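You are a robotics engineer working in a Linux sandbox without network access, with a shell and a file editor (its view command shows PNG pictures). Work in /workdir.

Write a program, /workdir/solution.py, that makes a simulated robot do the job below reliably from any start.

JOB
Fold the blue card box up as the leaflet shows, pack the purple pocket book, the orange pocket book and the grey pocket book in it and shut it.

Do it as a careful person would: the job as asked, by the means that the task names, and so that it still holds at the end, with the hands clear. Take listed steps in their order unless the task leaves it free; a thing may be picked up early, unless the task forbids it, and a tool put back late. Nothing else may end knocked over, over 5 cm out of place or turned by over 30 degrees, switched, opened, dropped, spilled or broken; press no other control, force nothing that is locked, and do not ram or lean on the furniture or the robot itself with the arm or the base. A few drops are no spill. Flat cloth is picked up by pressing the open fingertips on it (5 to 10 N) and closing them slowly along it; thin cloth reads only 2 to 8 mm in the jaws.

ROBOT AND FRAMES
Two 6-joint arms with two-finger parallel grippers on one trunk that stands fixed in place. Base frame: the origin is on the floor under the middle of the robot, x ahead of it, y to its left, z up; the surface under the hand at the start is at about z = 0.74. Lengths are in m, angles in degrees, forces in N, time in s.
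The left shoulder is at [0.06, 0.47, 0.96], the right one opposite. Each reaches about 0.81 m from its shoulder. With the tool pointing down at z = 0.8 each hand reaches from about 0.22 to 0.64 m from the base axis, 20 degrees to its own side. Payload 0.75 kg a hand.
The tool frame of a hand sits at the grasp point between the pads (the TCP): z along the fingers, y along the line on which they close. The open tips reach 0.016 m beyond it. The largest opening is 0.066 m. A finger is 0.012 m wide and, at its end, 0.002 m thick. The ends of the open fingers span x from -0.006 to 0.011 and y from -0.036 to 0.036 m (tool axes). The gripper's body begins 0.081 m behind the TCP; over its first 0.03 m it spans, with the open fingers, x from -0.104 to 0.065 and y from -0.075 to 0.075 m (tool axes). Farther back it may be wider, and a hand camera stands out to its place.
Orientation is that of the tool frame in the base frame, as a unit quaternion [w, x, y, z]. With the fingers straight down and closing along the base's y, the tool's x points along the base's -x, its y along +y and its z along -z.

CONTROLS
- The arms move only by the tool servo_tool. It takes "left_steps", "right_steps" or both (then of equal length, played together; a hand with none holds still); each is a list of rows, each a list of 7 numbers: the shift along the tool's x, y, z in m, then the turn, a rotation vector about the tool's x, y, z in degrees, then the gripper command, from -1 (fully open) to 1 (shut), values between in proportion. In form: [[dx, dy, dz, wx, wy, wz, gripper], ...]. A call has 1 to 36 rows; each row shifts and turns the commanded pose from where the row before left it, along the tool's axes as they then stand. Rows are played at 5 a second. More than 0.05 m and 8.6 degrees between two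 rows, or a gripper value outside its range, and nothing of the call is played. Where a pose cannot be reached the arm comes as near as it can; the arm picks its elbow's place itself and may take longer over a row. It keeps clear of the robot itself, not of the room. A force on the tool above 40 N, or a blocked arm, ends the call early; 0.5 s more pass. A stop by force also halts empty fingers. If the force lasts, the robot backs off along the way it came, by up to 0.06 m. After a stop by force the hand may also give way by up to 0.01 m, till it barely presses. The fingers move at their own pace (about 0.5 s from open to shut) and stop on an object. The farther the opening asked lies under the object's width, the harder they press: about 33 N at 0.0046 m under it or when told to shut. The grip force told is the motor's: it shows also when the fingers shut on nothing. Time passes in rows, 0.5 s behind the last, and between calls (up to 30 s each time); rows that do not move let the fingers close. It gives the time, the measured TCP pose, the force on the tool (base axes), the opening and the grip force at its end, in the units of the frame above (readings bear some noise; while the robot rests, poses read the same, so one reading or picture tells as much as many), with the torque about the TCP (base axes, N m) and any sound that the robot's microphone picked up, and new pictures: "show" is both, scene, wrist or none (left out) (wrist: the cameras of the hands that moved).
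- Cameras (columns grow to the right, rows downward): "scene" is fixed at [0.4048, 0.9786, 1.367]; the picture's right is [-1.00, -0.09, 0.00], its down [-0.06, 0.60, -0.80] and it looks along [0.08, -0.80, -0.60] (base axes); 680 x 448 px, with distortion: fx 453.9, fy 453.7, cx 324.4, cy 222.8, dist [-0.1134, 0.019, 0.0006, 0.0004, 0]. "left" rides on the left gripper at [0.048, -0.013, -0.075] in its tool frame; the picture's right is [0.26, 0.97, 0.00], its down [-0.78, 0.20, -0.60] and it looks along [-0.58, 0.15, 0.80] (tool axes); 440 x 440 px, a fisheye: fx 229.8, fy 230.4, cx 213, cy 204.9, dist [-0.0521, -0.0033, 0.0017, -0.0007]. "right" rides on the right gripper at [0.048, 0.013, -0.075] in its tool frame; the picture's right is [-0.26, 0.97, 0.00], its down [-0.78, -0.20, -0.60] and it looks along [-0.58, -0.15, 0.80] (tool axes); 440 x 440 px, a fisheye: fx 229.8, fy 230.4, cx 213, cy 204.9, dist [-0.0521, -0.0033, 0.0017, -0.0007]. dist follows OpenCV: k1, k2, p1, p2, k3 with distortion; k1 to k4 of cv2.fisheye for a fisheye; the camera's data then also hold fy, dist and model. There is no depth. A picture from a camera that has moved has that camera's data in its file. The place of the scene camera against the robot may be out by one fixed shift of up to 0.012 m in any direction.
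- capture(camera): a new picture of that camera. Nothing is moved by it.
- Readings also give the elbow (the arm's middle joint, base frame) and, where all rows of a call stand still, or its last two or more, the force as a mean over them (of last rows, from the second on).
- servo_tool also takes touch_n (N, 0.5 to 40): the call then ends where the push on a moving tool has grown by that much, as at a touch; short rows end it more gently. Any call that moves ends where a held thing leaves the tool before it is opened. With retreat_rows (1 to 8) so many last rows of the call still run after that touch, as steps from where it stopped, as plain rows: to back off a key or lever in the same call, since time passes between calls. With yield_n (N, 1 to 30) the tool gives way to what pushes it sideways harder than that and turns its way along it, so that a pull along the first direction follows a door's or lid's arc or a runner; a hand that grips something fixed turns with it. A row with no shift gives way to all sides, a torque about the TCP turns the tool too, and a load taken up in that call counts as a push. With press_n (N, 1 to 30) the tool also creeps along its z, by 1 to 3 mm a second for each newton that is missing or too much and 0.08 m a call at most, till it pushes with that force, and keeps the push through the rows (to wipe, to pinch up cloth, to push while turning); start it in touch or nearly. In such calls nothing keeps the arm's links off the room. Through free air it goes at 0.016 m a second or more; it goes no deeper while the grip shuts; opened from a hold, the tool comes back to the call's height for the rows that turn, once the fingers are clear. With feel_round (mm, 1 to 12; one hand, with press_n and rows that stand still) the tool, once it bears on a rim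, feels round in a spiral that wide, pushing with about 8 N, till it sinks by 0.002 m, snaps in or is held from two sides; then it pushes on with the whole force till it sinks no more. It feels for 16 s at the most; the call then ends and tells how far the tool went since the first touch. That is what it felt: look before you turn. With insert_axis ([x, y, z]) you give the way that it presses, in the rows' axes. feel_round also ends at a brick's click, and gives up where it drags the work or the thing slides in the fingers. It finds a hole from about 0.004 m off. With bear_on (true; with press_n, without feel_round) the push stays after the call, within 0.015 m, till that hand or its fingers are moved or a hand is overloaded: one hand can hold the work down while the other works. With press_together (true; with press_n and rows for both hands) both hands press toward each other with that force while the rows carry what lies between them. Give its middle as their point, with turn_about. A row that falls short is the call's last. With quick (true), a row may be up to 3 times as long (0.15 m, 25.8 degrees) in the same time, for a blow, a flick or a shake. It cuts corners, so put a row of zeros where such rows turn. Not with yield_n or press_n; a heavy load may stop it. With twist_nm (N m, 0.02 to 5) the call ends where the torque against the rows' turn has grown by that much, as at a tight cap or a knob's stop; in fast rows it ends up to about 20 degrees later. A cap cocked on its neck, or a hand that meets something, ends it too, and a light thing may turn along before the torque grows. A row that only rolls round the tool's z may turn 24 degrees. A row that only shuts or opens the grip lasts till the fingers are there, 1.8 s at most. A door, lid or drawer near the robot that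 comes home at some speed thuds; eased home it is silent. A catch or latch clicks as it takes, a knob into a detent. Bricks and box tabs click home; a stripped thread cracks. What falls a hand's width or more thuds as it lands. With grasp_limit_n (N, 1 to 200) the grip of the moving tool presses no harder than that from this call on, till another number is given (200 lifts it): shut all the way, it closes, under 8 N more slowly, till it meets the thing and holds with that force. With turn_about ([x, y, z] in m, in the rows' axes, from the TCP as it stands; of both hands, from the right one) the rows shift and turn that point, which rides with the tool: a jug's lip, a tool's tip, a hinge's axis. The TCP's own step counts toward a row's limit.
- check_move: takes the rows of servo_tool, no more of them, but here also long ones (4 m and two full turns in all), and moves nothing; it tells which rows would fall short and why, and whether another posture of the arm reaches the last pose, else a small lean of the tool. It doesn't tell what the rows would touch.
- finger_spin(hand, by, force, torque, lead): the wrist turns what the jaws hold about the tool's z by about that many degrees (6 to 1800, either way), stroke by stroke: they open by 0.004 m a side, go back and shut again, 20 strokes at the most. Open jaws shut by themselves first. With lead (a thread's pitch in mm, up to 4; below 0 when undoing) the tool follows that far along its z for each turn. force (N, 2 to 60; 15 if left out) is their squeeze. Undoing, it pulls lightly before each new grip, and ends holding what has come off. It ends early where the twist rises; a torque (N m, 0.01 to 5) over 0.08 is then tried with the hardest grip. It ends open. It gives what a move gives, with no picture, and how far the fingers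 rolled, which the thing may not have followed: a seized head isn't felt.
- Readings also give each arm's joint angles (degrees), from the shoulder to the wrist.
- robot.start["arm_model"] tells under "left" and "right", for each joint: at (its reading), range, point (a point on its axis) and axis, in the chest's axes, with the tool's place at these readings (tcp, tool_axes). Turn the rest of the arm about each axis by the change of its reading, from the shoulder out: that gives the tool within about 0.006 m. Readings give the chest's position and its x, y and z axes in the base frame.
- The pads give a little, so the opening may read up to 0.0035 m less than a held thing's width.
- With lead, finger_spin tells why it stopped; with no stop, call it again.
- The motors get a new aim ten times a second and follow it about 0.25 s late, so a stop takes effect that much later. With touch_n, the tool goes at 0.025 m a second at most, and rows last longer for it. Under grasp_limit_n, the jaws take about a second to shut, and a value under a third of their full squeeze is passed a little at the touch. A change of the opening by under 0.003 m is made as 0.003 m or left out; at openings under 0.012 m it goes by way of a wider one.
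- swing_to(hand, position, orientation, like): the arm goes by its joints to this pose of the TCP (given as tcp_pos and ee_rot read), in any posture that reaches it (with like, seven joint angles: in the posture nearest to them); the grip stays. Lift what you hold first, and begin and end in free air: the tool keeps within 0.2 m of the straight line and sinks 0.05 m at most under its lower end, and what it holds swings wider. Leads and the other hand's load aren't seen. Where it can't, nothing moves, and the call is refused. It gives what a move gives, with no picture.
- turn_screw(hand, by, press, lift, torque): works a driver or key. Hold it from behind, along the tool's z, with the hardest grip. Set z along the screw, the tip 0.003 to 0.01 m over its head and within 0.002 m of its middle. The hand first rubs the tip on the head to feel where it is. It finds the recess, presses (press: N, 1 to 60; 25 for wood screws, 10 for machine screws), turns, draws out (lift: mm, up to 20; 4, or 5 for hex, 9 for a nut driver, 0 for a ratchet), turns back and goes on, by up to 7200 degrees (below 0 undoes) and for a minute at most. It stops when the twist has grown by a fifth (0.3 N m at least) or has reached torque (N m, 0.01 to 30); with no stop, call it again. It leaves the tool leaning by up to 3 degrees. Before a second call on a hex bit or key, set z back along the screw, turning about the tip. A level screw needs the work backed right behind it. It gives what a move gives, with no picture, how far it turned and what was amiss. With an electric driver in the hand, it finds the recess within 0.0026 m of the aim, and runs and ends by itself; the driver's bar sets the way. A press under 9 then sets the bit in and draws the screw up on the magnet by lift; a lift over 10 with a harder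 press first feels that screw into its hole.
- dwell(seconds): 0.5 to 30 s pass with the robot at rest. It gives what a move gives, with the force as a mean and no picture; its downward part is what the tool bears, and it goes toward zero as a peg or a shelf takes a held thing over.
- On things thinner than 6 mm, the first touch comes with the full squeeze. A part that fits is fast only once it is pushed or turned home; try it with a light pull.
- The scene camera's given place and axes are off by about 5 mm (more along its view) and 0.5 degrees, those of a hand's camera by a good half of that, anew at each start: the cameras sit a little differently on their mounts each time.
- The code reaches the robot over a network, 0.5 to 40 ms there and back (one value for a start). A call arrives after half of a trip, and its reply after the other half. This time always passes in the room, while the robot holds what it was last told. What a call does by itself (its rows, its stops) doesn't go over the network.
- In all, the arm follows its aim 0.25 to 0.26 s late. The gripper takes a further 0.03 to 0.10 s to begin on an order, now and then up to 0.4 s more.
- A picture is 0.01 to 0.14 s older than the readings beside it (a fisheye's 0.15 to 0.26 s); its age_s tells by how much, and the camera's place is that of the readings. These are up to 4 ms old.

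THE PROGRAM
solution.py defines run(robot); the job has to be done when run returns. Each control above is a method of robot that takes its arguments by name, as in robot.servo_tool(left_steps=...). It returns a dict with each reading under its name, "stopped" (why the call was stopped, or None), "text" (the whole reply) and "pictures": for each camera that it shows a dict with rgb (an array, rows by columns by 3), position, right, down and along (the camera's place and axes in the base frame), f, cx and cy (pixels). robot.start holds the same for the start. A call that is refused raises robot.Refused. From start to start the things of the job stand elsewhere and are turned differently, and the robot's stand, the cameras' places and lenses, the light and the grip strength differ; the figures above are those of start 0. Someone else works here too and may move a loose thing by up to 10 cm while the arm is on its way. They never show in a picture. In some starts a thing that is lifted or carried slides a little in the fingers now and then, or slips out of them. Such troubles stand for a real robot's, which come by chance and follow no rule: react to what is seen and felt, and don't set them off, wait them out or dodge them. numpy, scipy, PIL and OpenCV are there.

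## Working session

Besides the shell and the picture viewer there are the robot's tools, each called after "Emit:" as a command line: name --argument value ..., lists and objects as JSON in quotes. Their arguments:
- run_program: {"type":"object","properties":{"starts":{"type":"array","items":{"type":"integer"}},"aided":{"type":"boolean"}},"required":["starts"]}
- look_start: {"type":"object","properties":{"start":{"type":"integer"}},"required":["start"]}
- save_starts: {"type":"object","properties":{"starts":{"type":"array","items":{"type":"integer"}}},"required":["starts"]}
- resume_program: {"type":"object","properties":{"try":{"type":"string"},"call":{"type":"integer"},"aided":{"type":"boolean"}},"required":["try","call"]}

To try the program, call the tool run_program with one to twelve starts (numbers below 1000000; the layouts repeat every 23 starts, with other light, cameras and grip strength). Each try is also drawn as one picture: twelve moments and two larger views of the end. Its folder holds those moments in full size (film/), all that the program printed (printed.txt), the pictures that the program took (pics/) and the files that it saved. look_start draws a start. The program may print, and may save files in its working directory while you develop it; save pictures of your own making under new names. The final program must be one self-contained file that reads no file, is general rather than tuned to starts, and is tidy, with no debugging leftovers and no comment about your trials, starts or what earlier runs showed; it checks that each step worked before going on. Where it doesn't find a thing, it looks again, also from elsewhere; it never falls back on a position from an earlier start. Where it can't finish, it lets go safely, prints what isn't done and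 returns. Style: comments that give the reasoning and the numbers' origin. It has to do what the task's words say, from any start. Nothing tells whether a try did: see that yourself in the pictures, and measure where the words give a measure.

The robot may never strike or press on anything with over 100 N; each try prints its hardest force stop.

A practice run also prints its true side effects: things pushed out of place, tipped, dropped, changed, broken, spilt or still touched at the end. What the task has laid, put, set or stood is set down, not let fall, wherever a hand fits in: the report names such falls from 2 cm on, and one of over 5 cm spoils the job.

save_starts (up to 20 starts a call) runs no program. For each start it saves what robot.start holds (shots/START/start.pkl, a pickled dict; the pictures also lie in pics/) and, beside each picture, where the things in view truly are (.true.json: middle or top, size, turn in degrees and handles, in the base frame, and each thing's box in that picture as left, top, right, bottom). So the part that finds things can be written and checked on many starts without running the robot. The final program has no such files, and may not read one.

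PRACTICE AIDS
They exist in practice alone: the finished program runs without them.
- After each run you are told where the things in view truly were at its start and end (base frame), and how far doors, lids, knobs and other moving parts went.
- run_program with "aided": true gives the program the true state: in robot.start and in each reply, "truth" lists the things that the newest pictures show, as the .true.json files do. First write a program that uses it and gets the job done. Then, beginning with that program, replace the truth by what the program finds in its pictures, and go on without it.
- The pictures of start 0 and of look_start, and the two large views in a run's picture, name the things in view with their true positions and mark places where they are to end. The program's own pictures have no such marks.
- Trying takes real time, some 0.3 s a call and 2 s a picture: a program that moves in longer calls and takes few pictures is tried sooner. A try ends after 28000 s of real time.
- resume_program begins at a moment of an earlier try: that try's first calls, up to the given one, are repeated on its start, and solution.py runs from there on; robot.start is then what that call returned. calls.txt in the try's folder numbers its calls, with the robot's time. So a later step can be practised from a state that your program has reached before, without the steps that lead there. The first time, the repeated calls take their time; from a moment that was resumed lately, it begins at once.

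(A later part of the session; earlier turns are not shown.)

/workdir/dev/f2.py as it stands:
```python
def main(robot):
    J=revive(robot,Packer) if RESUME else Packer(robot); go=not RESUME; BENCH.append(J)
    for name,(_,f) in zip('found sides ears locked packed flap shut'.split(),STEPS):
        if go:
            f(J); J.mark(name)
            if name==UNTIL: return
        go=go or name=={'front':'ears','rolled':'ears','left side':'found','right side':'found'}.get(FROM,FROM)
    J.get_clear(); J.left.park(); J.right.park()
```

View /workdir/v/a.png

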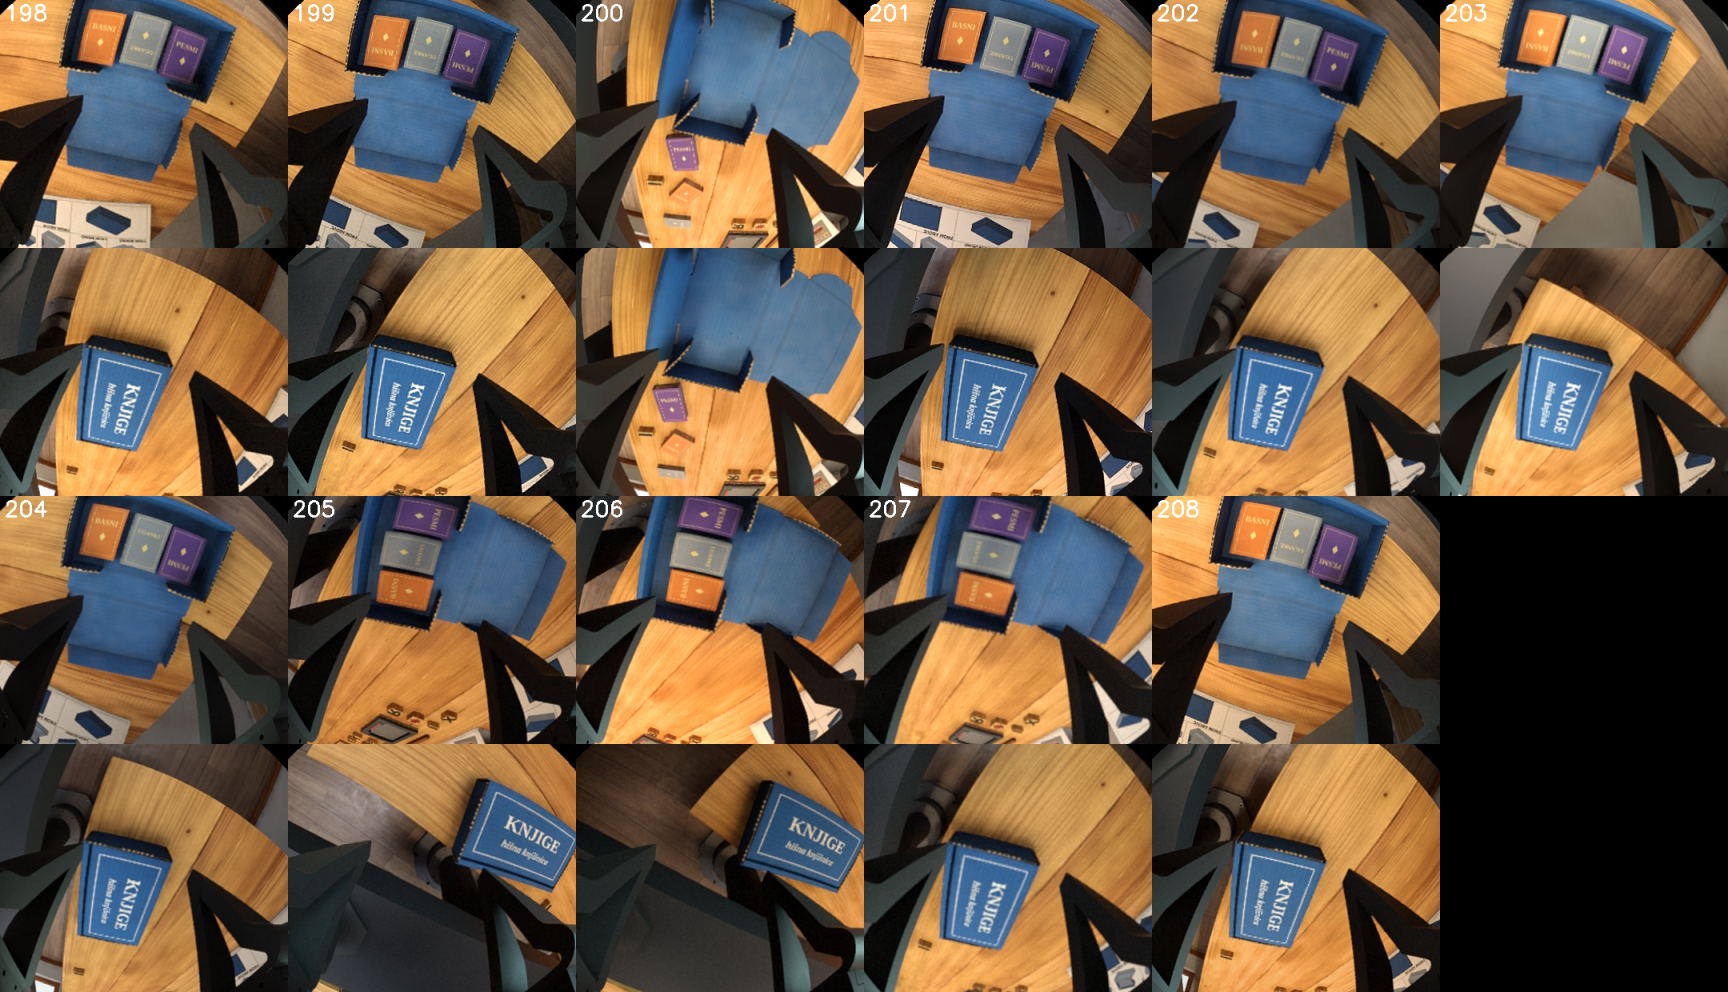

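```bash
cd /workdir; cmp solution.py v/final_g.py && echo same; wc -l solution.py src/*.py; ls runs/130_start200; cat runs/130_start200/printed.txt; tail -n 120 runs/130_start200/calls.txt | cut -c1-200
```

```text
same
  2338 solution.py
   154 src/10_base.py
   357 src/20_arm.py
    66 src/30_cam.py
    83 src/35_box.py
   152 src/40_blank.py
    88 src/45_books.py
   210 src/50_survey.py
   253 src/60_bench.py
   334 src/65_move.py
   453 src/70_fold.py
   209 src/75_pack.py
    22 src/90_run.py
  4719 total
calls.txt
film
film.png
pics
printed.txt
solution.py
Gave up: the front wall does not lock. Not done: roll and lock the front wall, pack the books, fold the lid's wings and flap, shut the lid.
608 1016.0 s servo_tool
609 1019.1 s servo_tool
610 1020.2 s servo_tool
611 1021.5 s servo_tool
612 1022.4 s servo_tool
613 1028.8 s servo_tool
614 1030.3 s servo_tool
615 1031.0 s servo_tool
616 1031.7 s servo_tool
617 1033.0 s servo_tool
618 1034.3 s servo_tool
619 1037.4 s servo_tool
620 1038.5 s servo_tool
621 1039.8 s servo_tool
622 1041.4 s servo_tool
623 1047.7 s servo_tool
624 1051.9 s servo_tool
625 1053.4 s servo_tool
626 1054.1 s servo_tool
627 1054.9 s servo_tool
628 1055.6 s servo_tool
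629 1056.3 s servo_tool
630 1058.2 s servo_tool
631 1059.0 s servo_tool
632 1059.7 s servo_tool
633 1060.4 s servo_tool
634 1061.1 s servo_tool
635 1065.2 s servo_tool
636 1066.5 s servo_tool
637 1067.2 s servo_tool
638 1069.0 s servo_tool
639 1070.7 s servo_tool
640 1072.5 s servo_tool
641 1074.2 s servo_tool
642 1077.5 s servo_tool
643 1079.2 s servo_tool
644 1080.9 s servo_tool
645 1083.2 s servo_tool
646 1084.9 s servo_tool
647 1086.6 s servo_tool
648 1087.5 s servo_tool
649 1088.8 s servo_tool
650 1090.7 s servo_tool
651 1092.6 s servo_tool
652 1094.5 s servo_tool
653 1096.5 s servo_tool
654 1098.4 s servo_tool
655 1099.3 s servo_tool
656 1100.2 s servo_tool
657 1101.3 s servo_tool
658 1102.8 s servo_tool
659 1106.9 s servo_tool
660 1108.9 s servo_tool
661 1113.0 s servo_tool
662 1117.1 s servo_tool
663 1117.8 s servo_tool
664 1118.5 s servo_tool
665 1122.5 s servo_tool
666 1123.8 s servo_tool
667 1124.5 s servo_tool
668 1125.8 s servo_tool
669 1127.1 s servo_tool
670 1130.2 s servo_tool
671 1131.3 s servo_tool
672 1132.7 s servo_tool
673 1133.6 s servo_tool
674 1139.9 s servo_tool
675 1141.2 s servo_tool
676 1141.9 s servo_tool
677 1142.6 s servo_tool
678 1143.9 s servo_tool
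679 1145.2 s servo_tool
680 1148.3 s servo_tool
681 1149.5 s servo_tool
682 1150.8 s servo_tool
683 1152.3 s servo_tool
684 1158.7 s servo_tool
685 1162.8 s servo_tool
686 1164.1 s servo_tool
687 1164.8 s servo_tool
688 1165.6 s servo_tool
689 1166.3 s servo_tool
690 1167.0 s servo_tool
691 1168.5 s servo_tool
692 1169.2 s servo_tool
693 1170.0 s servo_tool
694 1170.7 s servo_tool
695 1171.4 s servo_tool
696 1175.5 s servo_tool
697 1176.6 s servo_tool
698 1177.3 s servo_tool
699 1179.0 s servo_tool
700 1180.8 s servo_tool
701 1182.5 s servo_tool
702 1184.2 s servo_tool
703 1187.5 s servo_tool
704 1189.2 s servo_tool
705 1190.9 s servo_tool
706 1193.1 s servo_tool
707 1194.9 s servo_tool
708 1196.6 s servo_tool
709 1197.5 s servo_tool
710 1198.8 s servo_tool
711 1200.7 s servo_tool
712 1202.6 s servo_tool
713 1204.5 s servo_tool
714 1206.4 s servo_tool
715 1208.3 s servo_tool
716 1209.3 s servo_tool
717 1210.2 s servo_tool
718 1211.5 s servo_tool
719 1213.0 s servo_tool
720 1217.1 s servo_tool
721 1219.0 s servo_tool
722 1223.2 s servo_tool
723 1227.3 s servo_tool
724 1228.0 s servo_tool
725 1228.7 s servo_tool
726 1230.3 s servo_tool
727 1234.4 s servo_tool
```

```bash
cd /workdir; cp solution.py /tmp/sol_keep.py; (ulimit -v 2500000; time timeout -s INT 90 python3 mock.py dev/f2.py 8053 2>&1 | tail -n 15; time timeout -s INT 90 python3 mock.py dev/f2.py 8069 2>&1 | tail -n 15); cmp solution.py v/final_g.py && echo same
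```

```text
8053 1371s c6 ove lef ove rig rig >366,177,-86 rig lef lef ear >441,167,-85 ove >394,165,-90 ove loc >403,232,-119 car cal cal car cal cal cal cal pac >353,294,-121 ove ove >304,237,-85 ove fla >338,190,-69 shu 
8069 1408s c11 ove lef ove rig rig rig lef lef ear ove ove cal MOV cal MOV cal cal >409,202,-103 loc >414,247,-117 cal cal cal cal cal cal cal pac >332,272,-120 ove ove >333,208,-72 ove fla shu !creep-any=4 
same
real	0m7.165s
user	0m7.291s
sys	0m0.088s

real	0m12.155s
user	0m12.298s
sys	0m0.066s
```

```bash
cd /workdir; cat src/70_fold.py
```

```text
# --------------------------------------------------------------------------------------- folding

LIFTED = 21    # once the hand has rocked this far, a flat panel's edge no longer slips off the finger


def rest_angle(held):
    """Where a crease springs back to from the angle at which it was held for some seconds.

    This is a straight line through angles measured on this card."""
    return 0.664 * (held - 14)


def leaning_in(point, lean, back, headings):
    """Poses of the right hand, leaning in low over the box's right side, its jaws one above the other.

    The back of the lower finger lies on the point, `back` from its tip. With a heading over 0 the hand
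    comes more from behind."""
    contact = TIP - (0, 2 + 0.42 * back, back)
    return [tool_at(point, rot_z(heading) @ rot_y(lean) @ axes(-Z, -X), contact) for heading in headings]


class Stroke:
    """The geometry of one bend of a crease. One finger holds the card down before the crease;
    the other takes the panel's far edge and is rocked up over the first.

    The small lengths, of 1.3 to 2.5 mm, allow for half the card's thickness and for the fingertips' rounding."""

    def __init__(self, crease, edge, goal, farthest):
        out, _, height = apply(inverse(crease), edge)
        self.crease, self.out, self.height, self.flat = crease, out, max(height, 0), height < 6
        self.length, self.angle = np.hypot(out, self.height), atan2(self.height, out)
        # The holding finger stands as far from the crease as the jaws allow, which gives the most bend.
        stand = WIDE - out if self.flat else np.clip(WIDE - 5 - max(0, out) - 1.5 * sin(self.angle), 5, farthest)
        self.stand = stand
        # The hand is rocked to this tilt.
        top = 45 if self.angle < 42 else 35
        while self.bend(top) > goal and top > 10:
            top -= 1
        # There the jaws close further, until the edge would meet the holding finger.
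        goal = min(goal, top + 88 + asin((stand * cos(top) - 2.5 * sin(top) - 1.3) / self.length))
        if goal > top + 90:
            closed = (stand * sin(goal) + 1.5 + 2.3 * cos(goal)) / sin(goal - top)
        else:
            closed = self.span(top, goal)
        self.top, self.goal, self.closed = top, goal, max(closed, NARROW)
        # On the way up the jaws are told to close to this, so that they keep squeezing.
        self.pinch = max(self.span(top) - 12, self.closed, 30, stand * cos(top) + 12)

    def bend(self, tilt):
        """The crease's angle with the hand rocked to a tilt."""
        return tilt + asin((self.height + self.stand * sin(tilt)) / self.length)

    def span(self, tilt, bent=None):
        """The opening at which the jaws then touch the edge."""
        return self.stand * cos(tilt) + self.length * cos((bent or self.bend(tilt)) - tilt) - 2.5 * sin(tilt)

    def tool(self, way, tilt, opening, lift=0):
        """The hand's pose. The holding fingertip rolls back a little as the hand rocks."""
        spot = (-self.stand - 1.8 - 0.07 * max(tilt, 0), 0, 1.3 + lift)
        return self.crease @ tool_at(spot, rot_y(-tilt) @ axes(-Z, way * X), TIP - Y * way * (opening / 2 + 1.8))

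    def pinching(self, way, tilt):
        return self.tool(way, tilt, max(self.span(tilt), self.pinch)), self.pinch

    def beyond_edge(self, way, distance, lift=0):
        """The pose with the outer fingertip on the table beyond a flat panel's edge, the other clear of the card."""
        spot = (self.out + distance, 0, lift - CARD / 2)
        return self.crease @ tool_at(spot, rot_y(5) @ axes(-Z, way * X), TIP + Y * way * WIDE / 2)


class Folder(Mover):
    """The folds, all made with the left hand."""

    def meet_edge(self, stroke, way):
        """Feel for the table well beyond a flat panel's edge, then draw the fingertip in until it nudges the blank.

        Moves the stroke to where the edge then lies, and returns the height at which the table was felt."""
        # The finger comes down wide, since a folded panel may stand on that edge.
        self.approach(stroke.beyond_edge(way, 18, 6), WIDE)
        self.play([(stroke.beyond_edge(way, 7, 4), None)], speed=4)
        self.play([(stroke.beyond_edge(way, 7), None)], speed=1.5)
        self.play([(stroke.beyond_edge(way, 7), None)], -4 * Z)
        floor = self.fingertips(way)[2]
        # A fingertip that bears on the table sticks to it, and one that rises too far passes over the card.
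        lift = floor + 0.6
        for _ in range(3):
            self.play([(stroke.beyond_edge(way, 5, lift + 0.4), None)], speed=1)
            self.play([(stroke.beyond_edge(way, -5, lift), None)], -3 * stroke.crease[:3, 0], speed=2)
            over = self.fingertips(way)[2] - floor
            say("over %.1f" % over)
            if over < CARD:
                break
            lift -= over - 0.6
        felt = apply(inverse(stroke.crease), self.fingertips(way))[0]
        stroke.crease = stroke.crease @ pose(p=(felt - stroke.out) * X)
        self.rep("met %.1f" % floor, stroke.crease)
        return floor

    def lift_edge(self, stroke, way, count):
        """Pinch a flat panel's edge and lift it off the table."""
        arm, outward, floor = self.left, stroke.crease[:3, 0], self.meet_edge(stroke, way)
        # The hand rocks until the outer fingertip just leaves the table; then the other bears all the load.
        # That is a matter of tenths of a millimetre, so each new try takes it a little differently.
        for low in np.arange(-2.9, 0, 0.3):
            self.play([(stroke.tool(way, low, WIDE), None)], -15 * Z, turn_speed=1.2)
            if self.fingertips(way)[2] > floor + (-0.1, -0.3, 0.1, -0.5)[count % 4]:
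                break
        # The jaws are told to close by so little that a holding finger which slips does not get to the crease.
        self.play([(stroke.tool(way, low, WIDE), 56)], -15 * Z - 2 * outward, rest=5, grasp_limit_n=5)
        stroke.stand, stroke.crease = arm.gap() - stroke.out, stroke.crease @ pose(p=(arm.gap() - WIDE) * X)
        # Only friction lifts the edge. Rather than squeeze harder, the hand drags at the blank as
        # hard as the table lets it; and it goes slowly, so that the crease has time to give.
        self.play([(stroke.tool(way, 0, stroke.span(0)), None)], -25 * Z - 3 * outward, turn_speed=1.2)
        self.play([(pose(p=-0.2 * min(tilt, 14) * outward) @ stroke.tool(way, tilt, stroke.span(tilt)), None)
                   for tilt in (0, 0, 2, 4, 6, *np.linspace(8, LIFTED, 27))], -25 * Z - 6.5 * outward, grasp_limit_n=9)
        self.rep("%s %.1f o=%.1f O=%.1f" % (stroke.name, low, stroke.stand + stroke.out, stroke.span(LIFTED)), stroke.crease)

    def take_edge(self, stroke, way):
        """Stand the holding finger on the card, and gently pinch the edge of a panel that is already raised."""
        self.approach(stroke.tool(way, 0, WIDE, 4), WIDE)
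        self.play([(stroke.tool(way, 0, WIDE), None)], speed=1.5)
        self.play([(stroke.tool(way, 0, WIDE), None)], -11 * Z)
        self.play([stroke.pinching(way, 0)], -11 * Z, rest=6, grasp_limit_n=5)
        self.play([stroke.pinching(way, 0)], -21 * Z)

    def rock(self, stroke, way, squeeze):
        """Rock the pinched edge over and hold it there while the crease sets.

        Returns the angle reached, or 0 after a slip."""
        press, reached = -21 * Z - 3 * stroke.crease[:3, 0], stroke.bend(stroke.top)
        tilts = np.linspace(LIFTED if stroke.flat else 0, stroke.top, 16 if stroke.angle < 42 else 8)
        self.play([stroke.pinching(way, tilt) for tilt in tilts], press, grasp_limit_n=squeeze)
        self.rep("%s top %d d=%.0f O=%.1f" % (stroke.name, stroke.top, stroke.stand, stroke.span(stroke.top)), stroke.crease)
        if self.left.gap() >= stroke.pinch + 2:
            self.wait(3)
            return reached
        # Card that was low still keeps the jaws apart at the top, unless the finger has slipped off its edge.
        if stroke.height <= 15:
            return 0
        if stroke.pinch > stroke.closed + 3:
            openings = np.arange(stroke.closed, stroke.pinch - 3, 4)[::-1]
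            stops = [(stroke.tool(way, stroke.top, opening), opening) for opening in openings]
            self.play(stops, press, rest=1, grasp_limit_n=15)
            self.rep("closed g=%.0f end=%.1f" % (stroke.goal, stroke.closed), stroke.crease)
        self.wait(6)
        return stroke.goal

    def release(self, stroke, way, tilt):
        """Let the panel spring back gently, with the holding finger still on the card, and rise."""
        gap = self.left.gap()
        openings = np.arange(WIDE, max(12, gap + 3), -6)[::-1]
        stops = [(stroke.tool(way, tilt, min(WIDE, opening + 6)), opening) for opening in openings]
        self.play([(stroke.tool(way, tilt, min(WIDE, gap + 4)), None), *stops], -12 * Z)
        self.play([(stroke.tool(way, less, WIDE), WIDE) for less in np.linspace(tilt, 0, 8)], -6 * Z, turn_speed=7)
        self.play([(stroke.tool(way, 0, WIDE, lift), None) for lift in (6, 70)], speed=20)

    def bend(self, name, goal, rim, farthest, count):
        """Bend a crease towards an angle in one stroke, by the far edge of the panel `rim`.

        The holding finger stays within `farthest` of the crease. Returns the angle reached, or 0 after a slip."""
        self.keep_off()
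        arm, crease = self.use(self.left), self.box.crease(name)
        if name in SIDES:
            # A side that lies far from the shoulder is worked on near its closer end.
            away = apply(inverse(self.box.place @ crease), arm.shoulder)[1]
            crease = crease @ pose(p=np.sign(away) * np.clip(abs(away) - 430, 0, 40) * Y)
        # From above, a panel that is raised by less than 16 degrees cannot be told from a flat one.
        if self.box.angles[name] < 16:
            self.box.angles[name] = 0
        stroke = Stroke(crease, self.box.edge(rim), goal, farthest)
        stroke.name = name

        def poses(way):
            rocked = [stroke.tool(way, tilt, WIDE) for tilt in np.linspace(0, stroke.top, 4)]
            feeling = [stroke.beyond_edge(way, 18)] if stroke.flat else []
            return [stroke.tool(way, 0, WIDE, 80), *feeling, *rocked, stroke.tool(way, stroke.top, 20)]

        way = self.reach(poses, pressed=apply(crease, [(0, 0, 0), (-stroke.stand, 0, 0)]))
        if stroke.flat:
            self.lift_edge(stroke, way, count)
        else:
            self.take_edge(stroke, way)
        # Squeezed hard, a panel with a second crease in it would buckle at that one.
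        reached = self.rock(stroke, way, 6 if not stroke.flat else 9 if rim == name else 7)
        self.release(stroke, way, stroke.top)
        return reached

    def fold(self, name, goal, least, rim=None, farthest=46):
        """Bend a crease stroke by stroke, over to `goal`, until it stays at `least` or beyond."""
        for count in range(24):
            if self.box.angles[name] >= least:
                return
            reached = self.attempt(self.bend, name, goal, rim or name, farthest, count)
            if reached:
                self.box.angles[name] = max(self.box.angles[name], rest_angle(reached))
            loose = {name: np.arange(0, self.box.angles[name] + 13 if reached else 121, 3)}
            if name.endswith("side") and reached and reached > 150:
                # Bent right over, a side presses its ears on the walls, which bends them back.
                self.box.angles.update({ear: -32 for ear in PANELS if PANELS[ear][0] == name})
            # A steep panel is looked at from over the box's middle. From there a low one would have the
            # outline of a flat one, so that is looked at from beyond its edge.
            self.see(loose, apply(self.box.crease(name), X * (65 if self.box.angles[name] < 45 else -75)))
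            if reached == goal:
                goal += np.clip(least + 2 - self.box.angles[name], 3, 8)
        if self.box.angles[name] < least - 4:
            raise Failed("the %s does not stay folded" % name)

    def fold_sides(self):
        """The nearer side comes first: once it stands, the blank can be turned by it."""
        shoulder = apply(inverse(self.box.place), self.left.shoulder)
        for side in sorted(SIDES, key=lambda side: np.linalg.norm(self.box.edge(side) - shoulder)):
            # By rest_angle it takes 150 degrees to stay square; the rest makes up for the arm's give.
            self.fold(side, 163, 89)
            self.mark(side)

    def turn_ear(self, name, goal):
        """Take an ear by its faces and swing it in."""
        arm, (side, outward, crease, _) = self.use(self.left), PANELS[name]
        upward, start = PANELS[side][1], self.box.angles[name]

        def tool(way, angle, lift=0, ease=0, upright=90):
            # Meanwhile the side leans out, so that the ear's tip clears the card and the slots in it.
            box = self.box.folded({side: upright - 6 * ease, name: angle})
            spot = upward * (137 + lift) + outward * (crease + depth(name) - 17) + Z * CARD / 2
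            T = box.frame(name) @ tool_at(spot, axes(-upward, way * Z))
            # The hand leans so as to press the side's far end on the table, against the box's turning along.
            pitch = np.cross(outward, Z) * (5 if "back" in name else 3) * ease
            return about(upward * 106.5 + outward * 64, rot(pitch)) @ T

        def swing(way, count):
            return [tool(way, start + (goal - start) * u, 0, u ** 0.5) for u in np.linspace(0, 1, count)]

        way = self.reach(lambda w: [tool(w, start, 60), *swing(w, 7), tool(w, rest_angle(goal), upright=97)])
        self.approach(tool(way, start, 22), 30)
        self.play([(tool(way, start), None)], speed=8)
        self.play([(tool(way, start), 0)], rest=2, grasp_limit_n=200)
        self.rep(name + " grip")
        if arm.holds_card():
            self.play([(T, None) for T in swing(way, 26)[1:]])
            self.rep("turned")
            self.wait(5)
            self.box.angles[name] = rest_angle(goal)
            back = [tool(way, goal + (rest_angle(goal) - goal) * u, 0, 1 - u) for u in np.linspace(0, 1, 9)[1:]]
            self.play([(T, None) for T in back], turn_speed=8.4)
            self.rep("back")
            # The side stays where it is left, so it is tipped in until the ear sits on the base and slips in the jaws.
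            self.play([(tool(way, rest_angle(goal), upright=97), None)], turn_speed=2, rest=5)
            self.rep("in")
        self.let_go(arm)

    def fold_ear(self, name):
        """Turn an ear in until it is seen to stay about square, which by rest_angle takes 151 degrees."""
        side, outward = PANELS[name][:2]
        for _ in range(5):
            loose = {side: np.arange(70, 101, 2), name: np.arange(-45, 100, 3)}
            camera = self.see(loose, outward * 70 + PANELS[side][1] * 50)
            if self.box.angles[name] > 10:
                angle = find_cut_edge(camera, self.box, name, np.arange(10, 120))
                say(name, angle)
                self.box.angles[name] = angle or 45
                if self.box.angles[name] > 80:
                    return
            self.attempt(self.turn_ear, name, 151)
        raise Failed("the %s does not stay folded" % name)

    def fold_ears(self):
        for corner in ("right front", "right back", "left back", "left front"):
            self.fold_ear(corner + " ear")

    def raise_front(self):
        """Get the front wall to stay half up, with its top bent over."""
        for count in range(16):
            if self.box.angles["front wall"] > 44:
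                return
            if self.box.angles["front wall"] < 16:
                # Only with its top out of the way do the jaws span the wall.
                self.fold("wall top", 143, 81, "inner wall", 36)
            reached = self.attempt(self.bend, "front wall", 95, "front wall", 5, count)
            if reached:
                self.box.angles["front wall"] = rest_angle(reached)
            # A steeper wall with its top less bent has much the same outline, so only likely angles are tried.
            likely = np.arange(0, rest_angle(reached or 95) + 6, 3)
            self.see({"front wall": likely, "wall top": np.arange(0, 121, 3)}, (0, -20, 0))
        raise Failed("the front wall does not stay up")

    def hold(self, left, holds):
        """Hold the box still for a move of the left hand, and return the best way round for that.

        The right hand presses down on a wall in one of the poses `holds`."""
        options = [(way, hold) for way in (1, -1) for hold in holds
                   if all(hands_apart(T, hold) > 18 for T in left(way))]
        way, hold = self.reach(lambda option: left(option[0]), options,
                               lambda option: [option[1], up(60) @ option[1]], [apply(holds[0], TIP) * (1, 1, 0)])
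        arm = self.use(self.right)
        self.approach(up(9) @ hold, 0, arm)
        self.play([(hold, 0)], arm=arm, speed=3)
        # It also bears inwards, where the ears prop the wall.
        for share in (0.3, 0.6, 0.8, 1, 1.2):
            self.play([(pose(p=-1.5 * share * X) @ hold, 0)], -20 * share * Z, arm=arm)
            if self.link.reply["right_contact_force"][2] > 18:
                break
        self.rep("hold", arm=arm)
        return way

    def roll(self):
        """Push the front wall upright with one finger, wrap its top over the ears with the other, and pinch it flat.

        The wall is 48 mm high; upright, its outer face is at y = -65.5 and the inner wall's crease at y = -57.2."""
        arm, start = self.left, self.box.angles["front wall"]
        # The wall pushes back with about 5 N, which would turn the box if it were far from the holding hand.
        x = 35

        def tool(way, outer, lean, opening):
            return tool_at((x, *outer), rot_x(lean) @ axes(-Z, way * Y), TIP - Y * way * opening / 2), opening

        def pushing(way, wall, off=0):
            return tool(way, (-65.5 - 48 * cos(wall) - off, 48 * sin(wall) - 9), 0, WIDE)

        def wrapping(way, bend):
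            far = np.interp(bend, (110, 150), (39, 47))
            inner = vec(-57.2 + far * sin(bend) - 1.5 * cos(bend), 49 + far * cos(bend) + 1.5 * sin(bend))
            outer = vec(-65, min(39, inner[1]))
            return tool(way, outer, atan2(*(inner - outer)[::-1]), np.linalg.norm(inner - outer))

        def poses(way):
            first = pushing(way, start, 7)[0]
            return [up(80) @ first, first, wrapping(way, 53)[0], wrapping(way, 170)[0]]

        way = self.hold(poses, leaning_in((106.5, 25, 49.6), 56, 14, (-25, -8, 10, 30, 50)))
        self.approach(up(55) @ pushing(way, start, 7)[0], WIDE)
        self.play([pushing(way, start, 7)], speed=10)
        for share, walls in enumerate(np.linspace(start, 90, 9).reshape(3, 3), 1):
            self.play([pushing(way, wall) for wall in walls], 1.5 * share * Y, speed=4, grasp_limit_n=200)
        self.rep("push")
        if self.fingertips()[2] > 42.5:
            raise Stopped("the finger rode up on the front wall")
        press = 4.5 * Y - 2 * Z
        self.play([tool(way, (-65.5, 39), 42, WIDE)], press, turn_speed=3)
        self.rep("lean")
        # The jaws are quicker than the arm, so they follow it a row later.
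        self.play([(tool(way, (-65.5, 39), 42, opening)[0], min(WIDE, opening + 3.5))
                   for opening in np.linspace(WIDE, 50, 6)], press)
        self.rep("over")
        if self.link.reply["left_grasp_force"] > 8:
            raise Stopped("the finger caught on the inner wall's edge")
        for share, bends in enumerate(np.linspace(53, 152, 24).reshape(4, 6)):
            self.play([wrapping(way, bend) for bend in bends], press - 3 * share * Z, speed=5)
            self.rep("wrap")
        for _ in range(7):
            # At this opening the inner fingertip passes the inner wall's edge and comes down on the base.
            self.play([tool(way, (-65.5, 4.5), -3, 31.5)], press - 7 * Z, rest=1)
            rolled = self.pinch(way, x)
            if rolled:
                break
        if rolled:
            self.box.angles.update({name: 90 for name in PANELS if name.endswith(("side", "front ear", "front wall"))})
            self.box.angles.update({"wall top": 72, "inner wall": 106})
        self.let_go(arm)
        return rolled

    def pinch(self, way, x):
        """Pinch the inner wall against the outer one. Returns whether they now lie together.

        The tabs scrape over the base with about all the force that the jaws have. Rocking the hand
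        makes the inner finger lift them a little."""
        def tool(height, lean, opening):
            return tool_at((x, -65.5, height), rot_x(lean) @ axes(-Z, way * Y), TIP - Y * way * opening / 2)

        # The double wall reads 8.4 mm with the tabs over their slots, and 9.3 mm with them on the slots' edges.
        for n in range(6):
            gap = self.left.gap()
            T = tool(5.5, 2 * n - 3, gap - 5) if gap > 15 else tool(6 + n, 0, 9)
            self.play([(T, 0)], rest=3, grasp_limit_n=200)
            self.rep("shut")
            if self.left.gap() < 8.7:
                break
        together = 6 < self.left.gap() < 11.5
        # Its creases drive the inner wall down into the slots, once the jaws ease enough to let it slide.
        for squeeze in (200, 20, 14, 10, 7) if together else ():
            clicks = self.link.clicks
            self.play([(tool(5, 0, 8.3), 0)], -2 * Z, rest=6, grasp_limit_n=squeeze)
            self.rep("ease")
            if self.link.clicks > clicks:
                break
        return together

    def seat_tabs(self):
        """Pinch the double wall once more, over each tab."""
        arm = self.use(self.left)

        def tool(way, x, height):
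            return tool_at((x, WALL_MIDDLE, height), axes(-Z, way * Y))

        way = self.reach(lambda w: [tool(w, x, height) for x in (-40, 40) for height in (90, 5)])
        for x in (-40, 40):
            self.approach(tool(way, x, 62), 30)
            self.play([(tool(way, x, 5), None), (tool(way, x, 5), 14)], speed=8, rest=2)
            self.pinch(way, x)
            self.let_go(arm)

    def press_ridge(self):
        """Press the wall's top flat. Returns how high it then stands."""
        arm = self.use(self.left)

        def tool(way, height):
            return tool_at((0, WALL_MIDDLE + 3, height), axes(-Z, way * X))

        way = self.reach(lambda w: [tool(w, 100), tool(w, 50)], pressed=[(0, -64, 0)])
        self.approach(tool(way, 59), WIDE)
        self.play([(tool(way, 52), None)], speed=2)
        for force in (8, 16, 23):
            self.play([(tool(way, 51), None)], -force * Z, rest=2)
        self.rep("ridge")
        self.wait(2)
        height = apply(arm.pose(), TIP)[2] - TABLE
        self.play([(tool(way, lift), None) for lift in (57, 100)])
        return height

    def lock_front(self):
        """Roll the front wall over the ears, until its two tabs have clicked into their slots."""
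        for attempt in range(4):
            clicks = self.link.clicks
            if self.box.angles["front wall"] < 80:
                self.raise_front()
                self.mark("front")
                # A roll that fails leaves the sides leaning out, and then the wall would lever the ears inwards.
                for side in SIDES if attempt else ():
                    with suppress(Failed):
                        self.attempt(self.slide, [self.box.place] * 2, 0, [side])
                self.attempt(self.roll)
                self.see({"front wall": np.arange(0, 91, 2)}, (0, 0, 0))
                self.mark("rolled")
            if self.box.angles["front wall"] > 80:
                if self.link.clicks < clicks + 2:
                    self.attempt(self.seat_tabs)
                height = self.attempt(self.press_ridge)
                self.box.angles.update({"wall top": 90, "inner wall": 90})
                self.see({"front wall": np.arange(30, 91, 2)}, (0, 0, 0))
                # With its tabs in the slots the wall is 51 mm high, and 2.5 mm more if they stand on the base.
                if self.box.angles["front wall"] > 80 and height and (height < 52 or self.link.clicks >= 2):
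                    self.box.angles["front wall"], self.locked = 90, True
                    return
        raise Failed("the front wall does not lock")

    def fold_lid_edges(self):
        """The wings must stay just beyond square to pass inside the side walls.

        The flap is only started here, and bent further as it is tucked in."""
        for wing in ("left lid wing", "right lid wing"):
            self.fold(wing, 156, 88)
        self.fold("lid flap", 100, 52)
```

```bash
cd /workdir; ls runs/130_start200/pics | tr '\n' ' '; ls runs/130_start200/film | tr '\n' ' '; cat src/90_run.py; cat src/35_box.py
```

```text
000_left.json 000_left.png 000_right.json 000_right.png 000_scene.json 000_scene.png 003_scene.json 003_scene.png 005_left.json 005_left.png 007_left.json 007_left.png 010_left.json 010_left.png 013_left.json 013_left.png 015_left.json 015_left.png 018_left.json 018_left.png 021_left.json 021_left.png 023_left.json 023_left.png 029_right.json 029_right.png 031_right.json 031_right.png 034_right.json 034_right.png 036_right.json 036_right.png 039_right.json 039_right.png 041_right.json 041_right.png 044_right.json 044_right.png 046_right.json 046_right.png 050_right.json 050_right.png 054_right.json 054_right.png 058_right.json 058_right.png 061_right.json 061_right.png 067_left.json 067_left.png 070_left.json 070_left.png 074_left.json 074_left.png 077_left.json 077_left.png 081_left.json 081_left.png 085_left.json 085_left.png 091_right.json 091_right.png 116_left.json 116_left.png 140_left.json 140_left.png 161_left.json 161_left.png 179_left.json 179_left.png 182_left.json 182_left.png 205_left.json 205_left.png 235_left.json 235_left.png 262_left.json 262_left.png 283_left.json 283_left.png 304_left.json 304_left.png 307_left.json 307_left.png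 327_left.json 327_left.png 330_left.json 330_left.png 348_left.json 348_left.png 351_left.json 351_left.png 372_left.json 372_left.png 375_left.json 375_left.png 391_left.json 391_left.png 418_left.json 418_left.png 436_left.json 436_left.png 457_left.json 457_left.png 474_left.json 474_left.png 499_left.json 499_left.png 512_left.json 512_left.png 551_left.json 551_left.png 622_left.json 622_left.png 638_left.json 638_left.png 656_left.json 656_left.png 720_left.json 720_left.png 783_left.json 783_left.png 00_0s.png 01_35s.png 02_90s.png 03_137s.png 04_200s.png 05_285s.png 06_443s.png 07_616s.png 08_759s.png 09_886s.png 10_1093s.png 11_1234s.png # --------------------------------------------------------------------------------------- the job

STEPS = (("find the blank and the books", Packer.find_things),
         ("fold up the sides", Packer.fold_sides),
         ("turn in the ears", Packer.fold_ears),
         ("roll and lock the front wall", Packer.lock_front),
         ("pack the books", Packer.pack),
         ("fold the lid's wings and flap", Packer.fold_lid_edges),
         ("shut the lid", Packer.shut))


def run(robot):
    packer = Packer(robot)
    for n, (_, step) in enumerate(STEPS):
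        try:
            step(packer)
        except (Failed, robot.Refused) as reason:
            print("Gave up: %s. Not done: %s." % (reason, ", ".join(what for what, _ in STEPS[n:])))
            break
    for step in (packer.get_clear, packer.left.park, packer.right.park):
        with suppress(Failed, robot.Refused):
            step()
# ------------------------------------------------------------------------------- the box's model

def mirrored(half):
    return half + [(-x, y) for x, y in half[::-1]]


# Each panel of the flat blank: the panel it hangs on, the way out from its crease, the crease's
# distance from the box's middle, and its outline. All were measured in hand camera pictures.
PANELS = {
    "base": (None, None, 0, mirrored([(106.5, -64), (106.5, 64)])),
    "front wall": ("base", -Y, 64, mirrored([(106.2, -112.1), (106.2, -64)])),
    "wall top": ("front wall", -Y, 112.1, mirrored([(104.2, -118.9), (106.2, -112.1)])),
    "inner wall": ("wall top", -Y, 118.9, mirrored([(101, -165.3), (104.2, -118.9)])),
    "back wall": ("base", Y, 64, mirrored([(106.2, 64), (106.2, 112.1)])),
    "lid": ("back wall", Y, 112.1, mirrored([(102.2, 112.1), (102.2, 230)])),
    "lid flap": ("lid", Y, 230, mirrored([(96.3, 230), (86.3, 269.1)])),
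}
for hand, sign in (("left", -1), ("right", 1)):
    for part, parent, outward, crease, outline in (
            ("side", "base", sign * X, 106.5, [(106.5, -60.8), (154.8, -60.8), (154.8, 60.8), (106.5, 60.8)]),
            ("front ear", hand + " side", -Y, 60.8,
             [(109.8, -120.7), (143.5, -120.7), (153, -100), (153, -60.8), (109.8, -60.8)]),
            ("back ear", hand + " side", Y, 60.8,
             [(110, 60.8), (152.8, 60.8), (152.8, 95.3), (143.2, 116), (110, 116)]),
            ("lid wing", "lid", sign * X, 102, [(102, 117.5), (115, 122.4), (126.7, 134.7), (137.2, 151.8),
                                                (142, 164.5), (142, 207.8), (102, 222.8)])):
        PANELS[hand + " " + part] = (parent, outward, crease, [(sign * x, y) for x, y in outline[::sign]])
SIDES = ("left side", "right side")
WALL_MIDDLE = -60.7    # y of the middle of the double front wall, once it is rolled


def depth(name):
    """From a panel's crease to its far edge."""
    _, outward, crease, outline = PANELS[name]
    return (np.array(outline) @ outward[:2]).max() - crease


class Box:
    """Where the box lies and how far each crease is folded. All methods work in the box frame."""

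    def __init__(self, place, angles=None):
        self.place = place
        self.angles = {**dict.fromkeys(PANELS, 0.0), **(angles or {})}

    def folded(self, angles):
        """A copy with some creases at other angles."""
        return Box(self.place, {**self.angles, **angles})

    def frame(self, name):
        """Takes a panel's points from the flat blank to where they now are."""
        parent, outward, crease, _ = PANELS[name]
        if parent is None:
            return np.eye(4)
        fold = rot(vec(outward[1], -outward[0], 0) * self.angles[name])
        return self.frame(parent) @ about(outward * crease + Z * CARD / 2, fold)

    def crease(self, name):
        """A frame on a crease: x out along the unfolded panel, z out of the card's inner face.

        On a wing it lies opposite the straight part of the wing's edge."""
        parent, outward, crease, _ = PANELS[name]
        R = np.column_stack([outward, np.cross(Z, outward), Z])
        return self.frame(parent) @ pose(R, outward * crease + Z * CARD / 2 + Y * 186 * name.endswith("wing"))

    def edge(self, name):
        """A point on a panel's far edge."""
        _, outward, crease, _ = PANELS[name]
        return apply(self.frame(name), outward * (crease + depth(name)) + Z * CARD / 2)

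    def lid_angle(self):
        """0 with the lid flat on the table, 180 with the box shut."""
        return self.angles["back wall"] + self.angles["lid"]

    def corners(self):
        """For each panel, the corners of both its faces."""
        return [apply(self.frame(name), [(x, y, z) for z in (0, CARD) for x, y in panel[3]])
                for name, panel in PANELS.items()]

    def rim(self):
        """Points along all the panels' edges."""
        return np.vstack([apply(self.frame(name), RIMS[name][0, ::4]) for name in PANELS] + self.corners())
```

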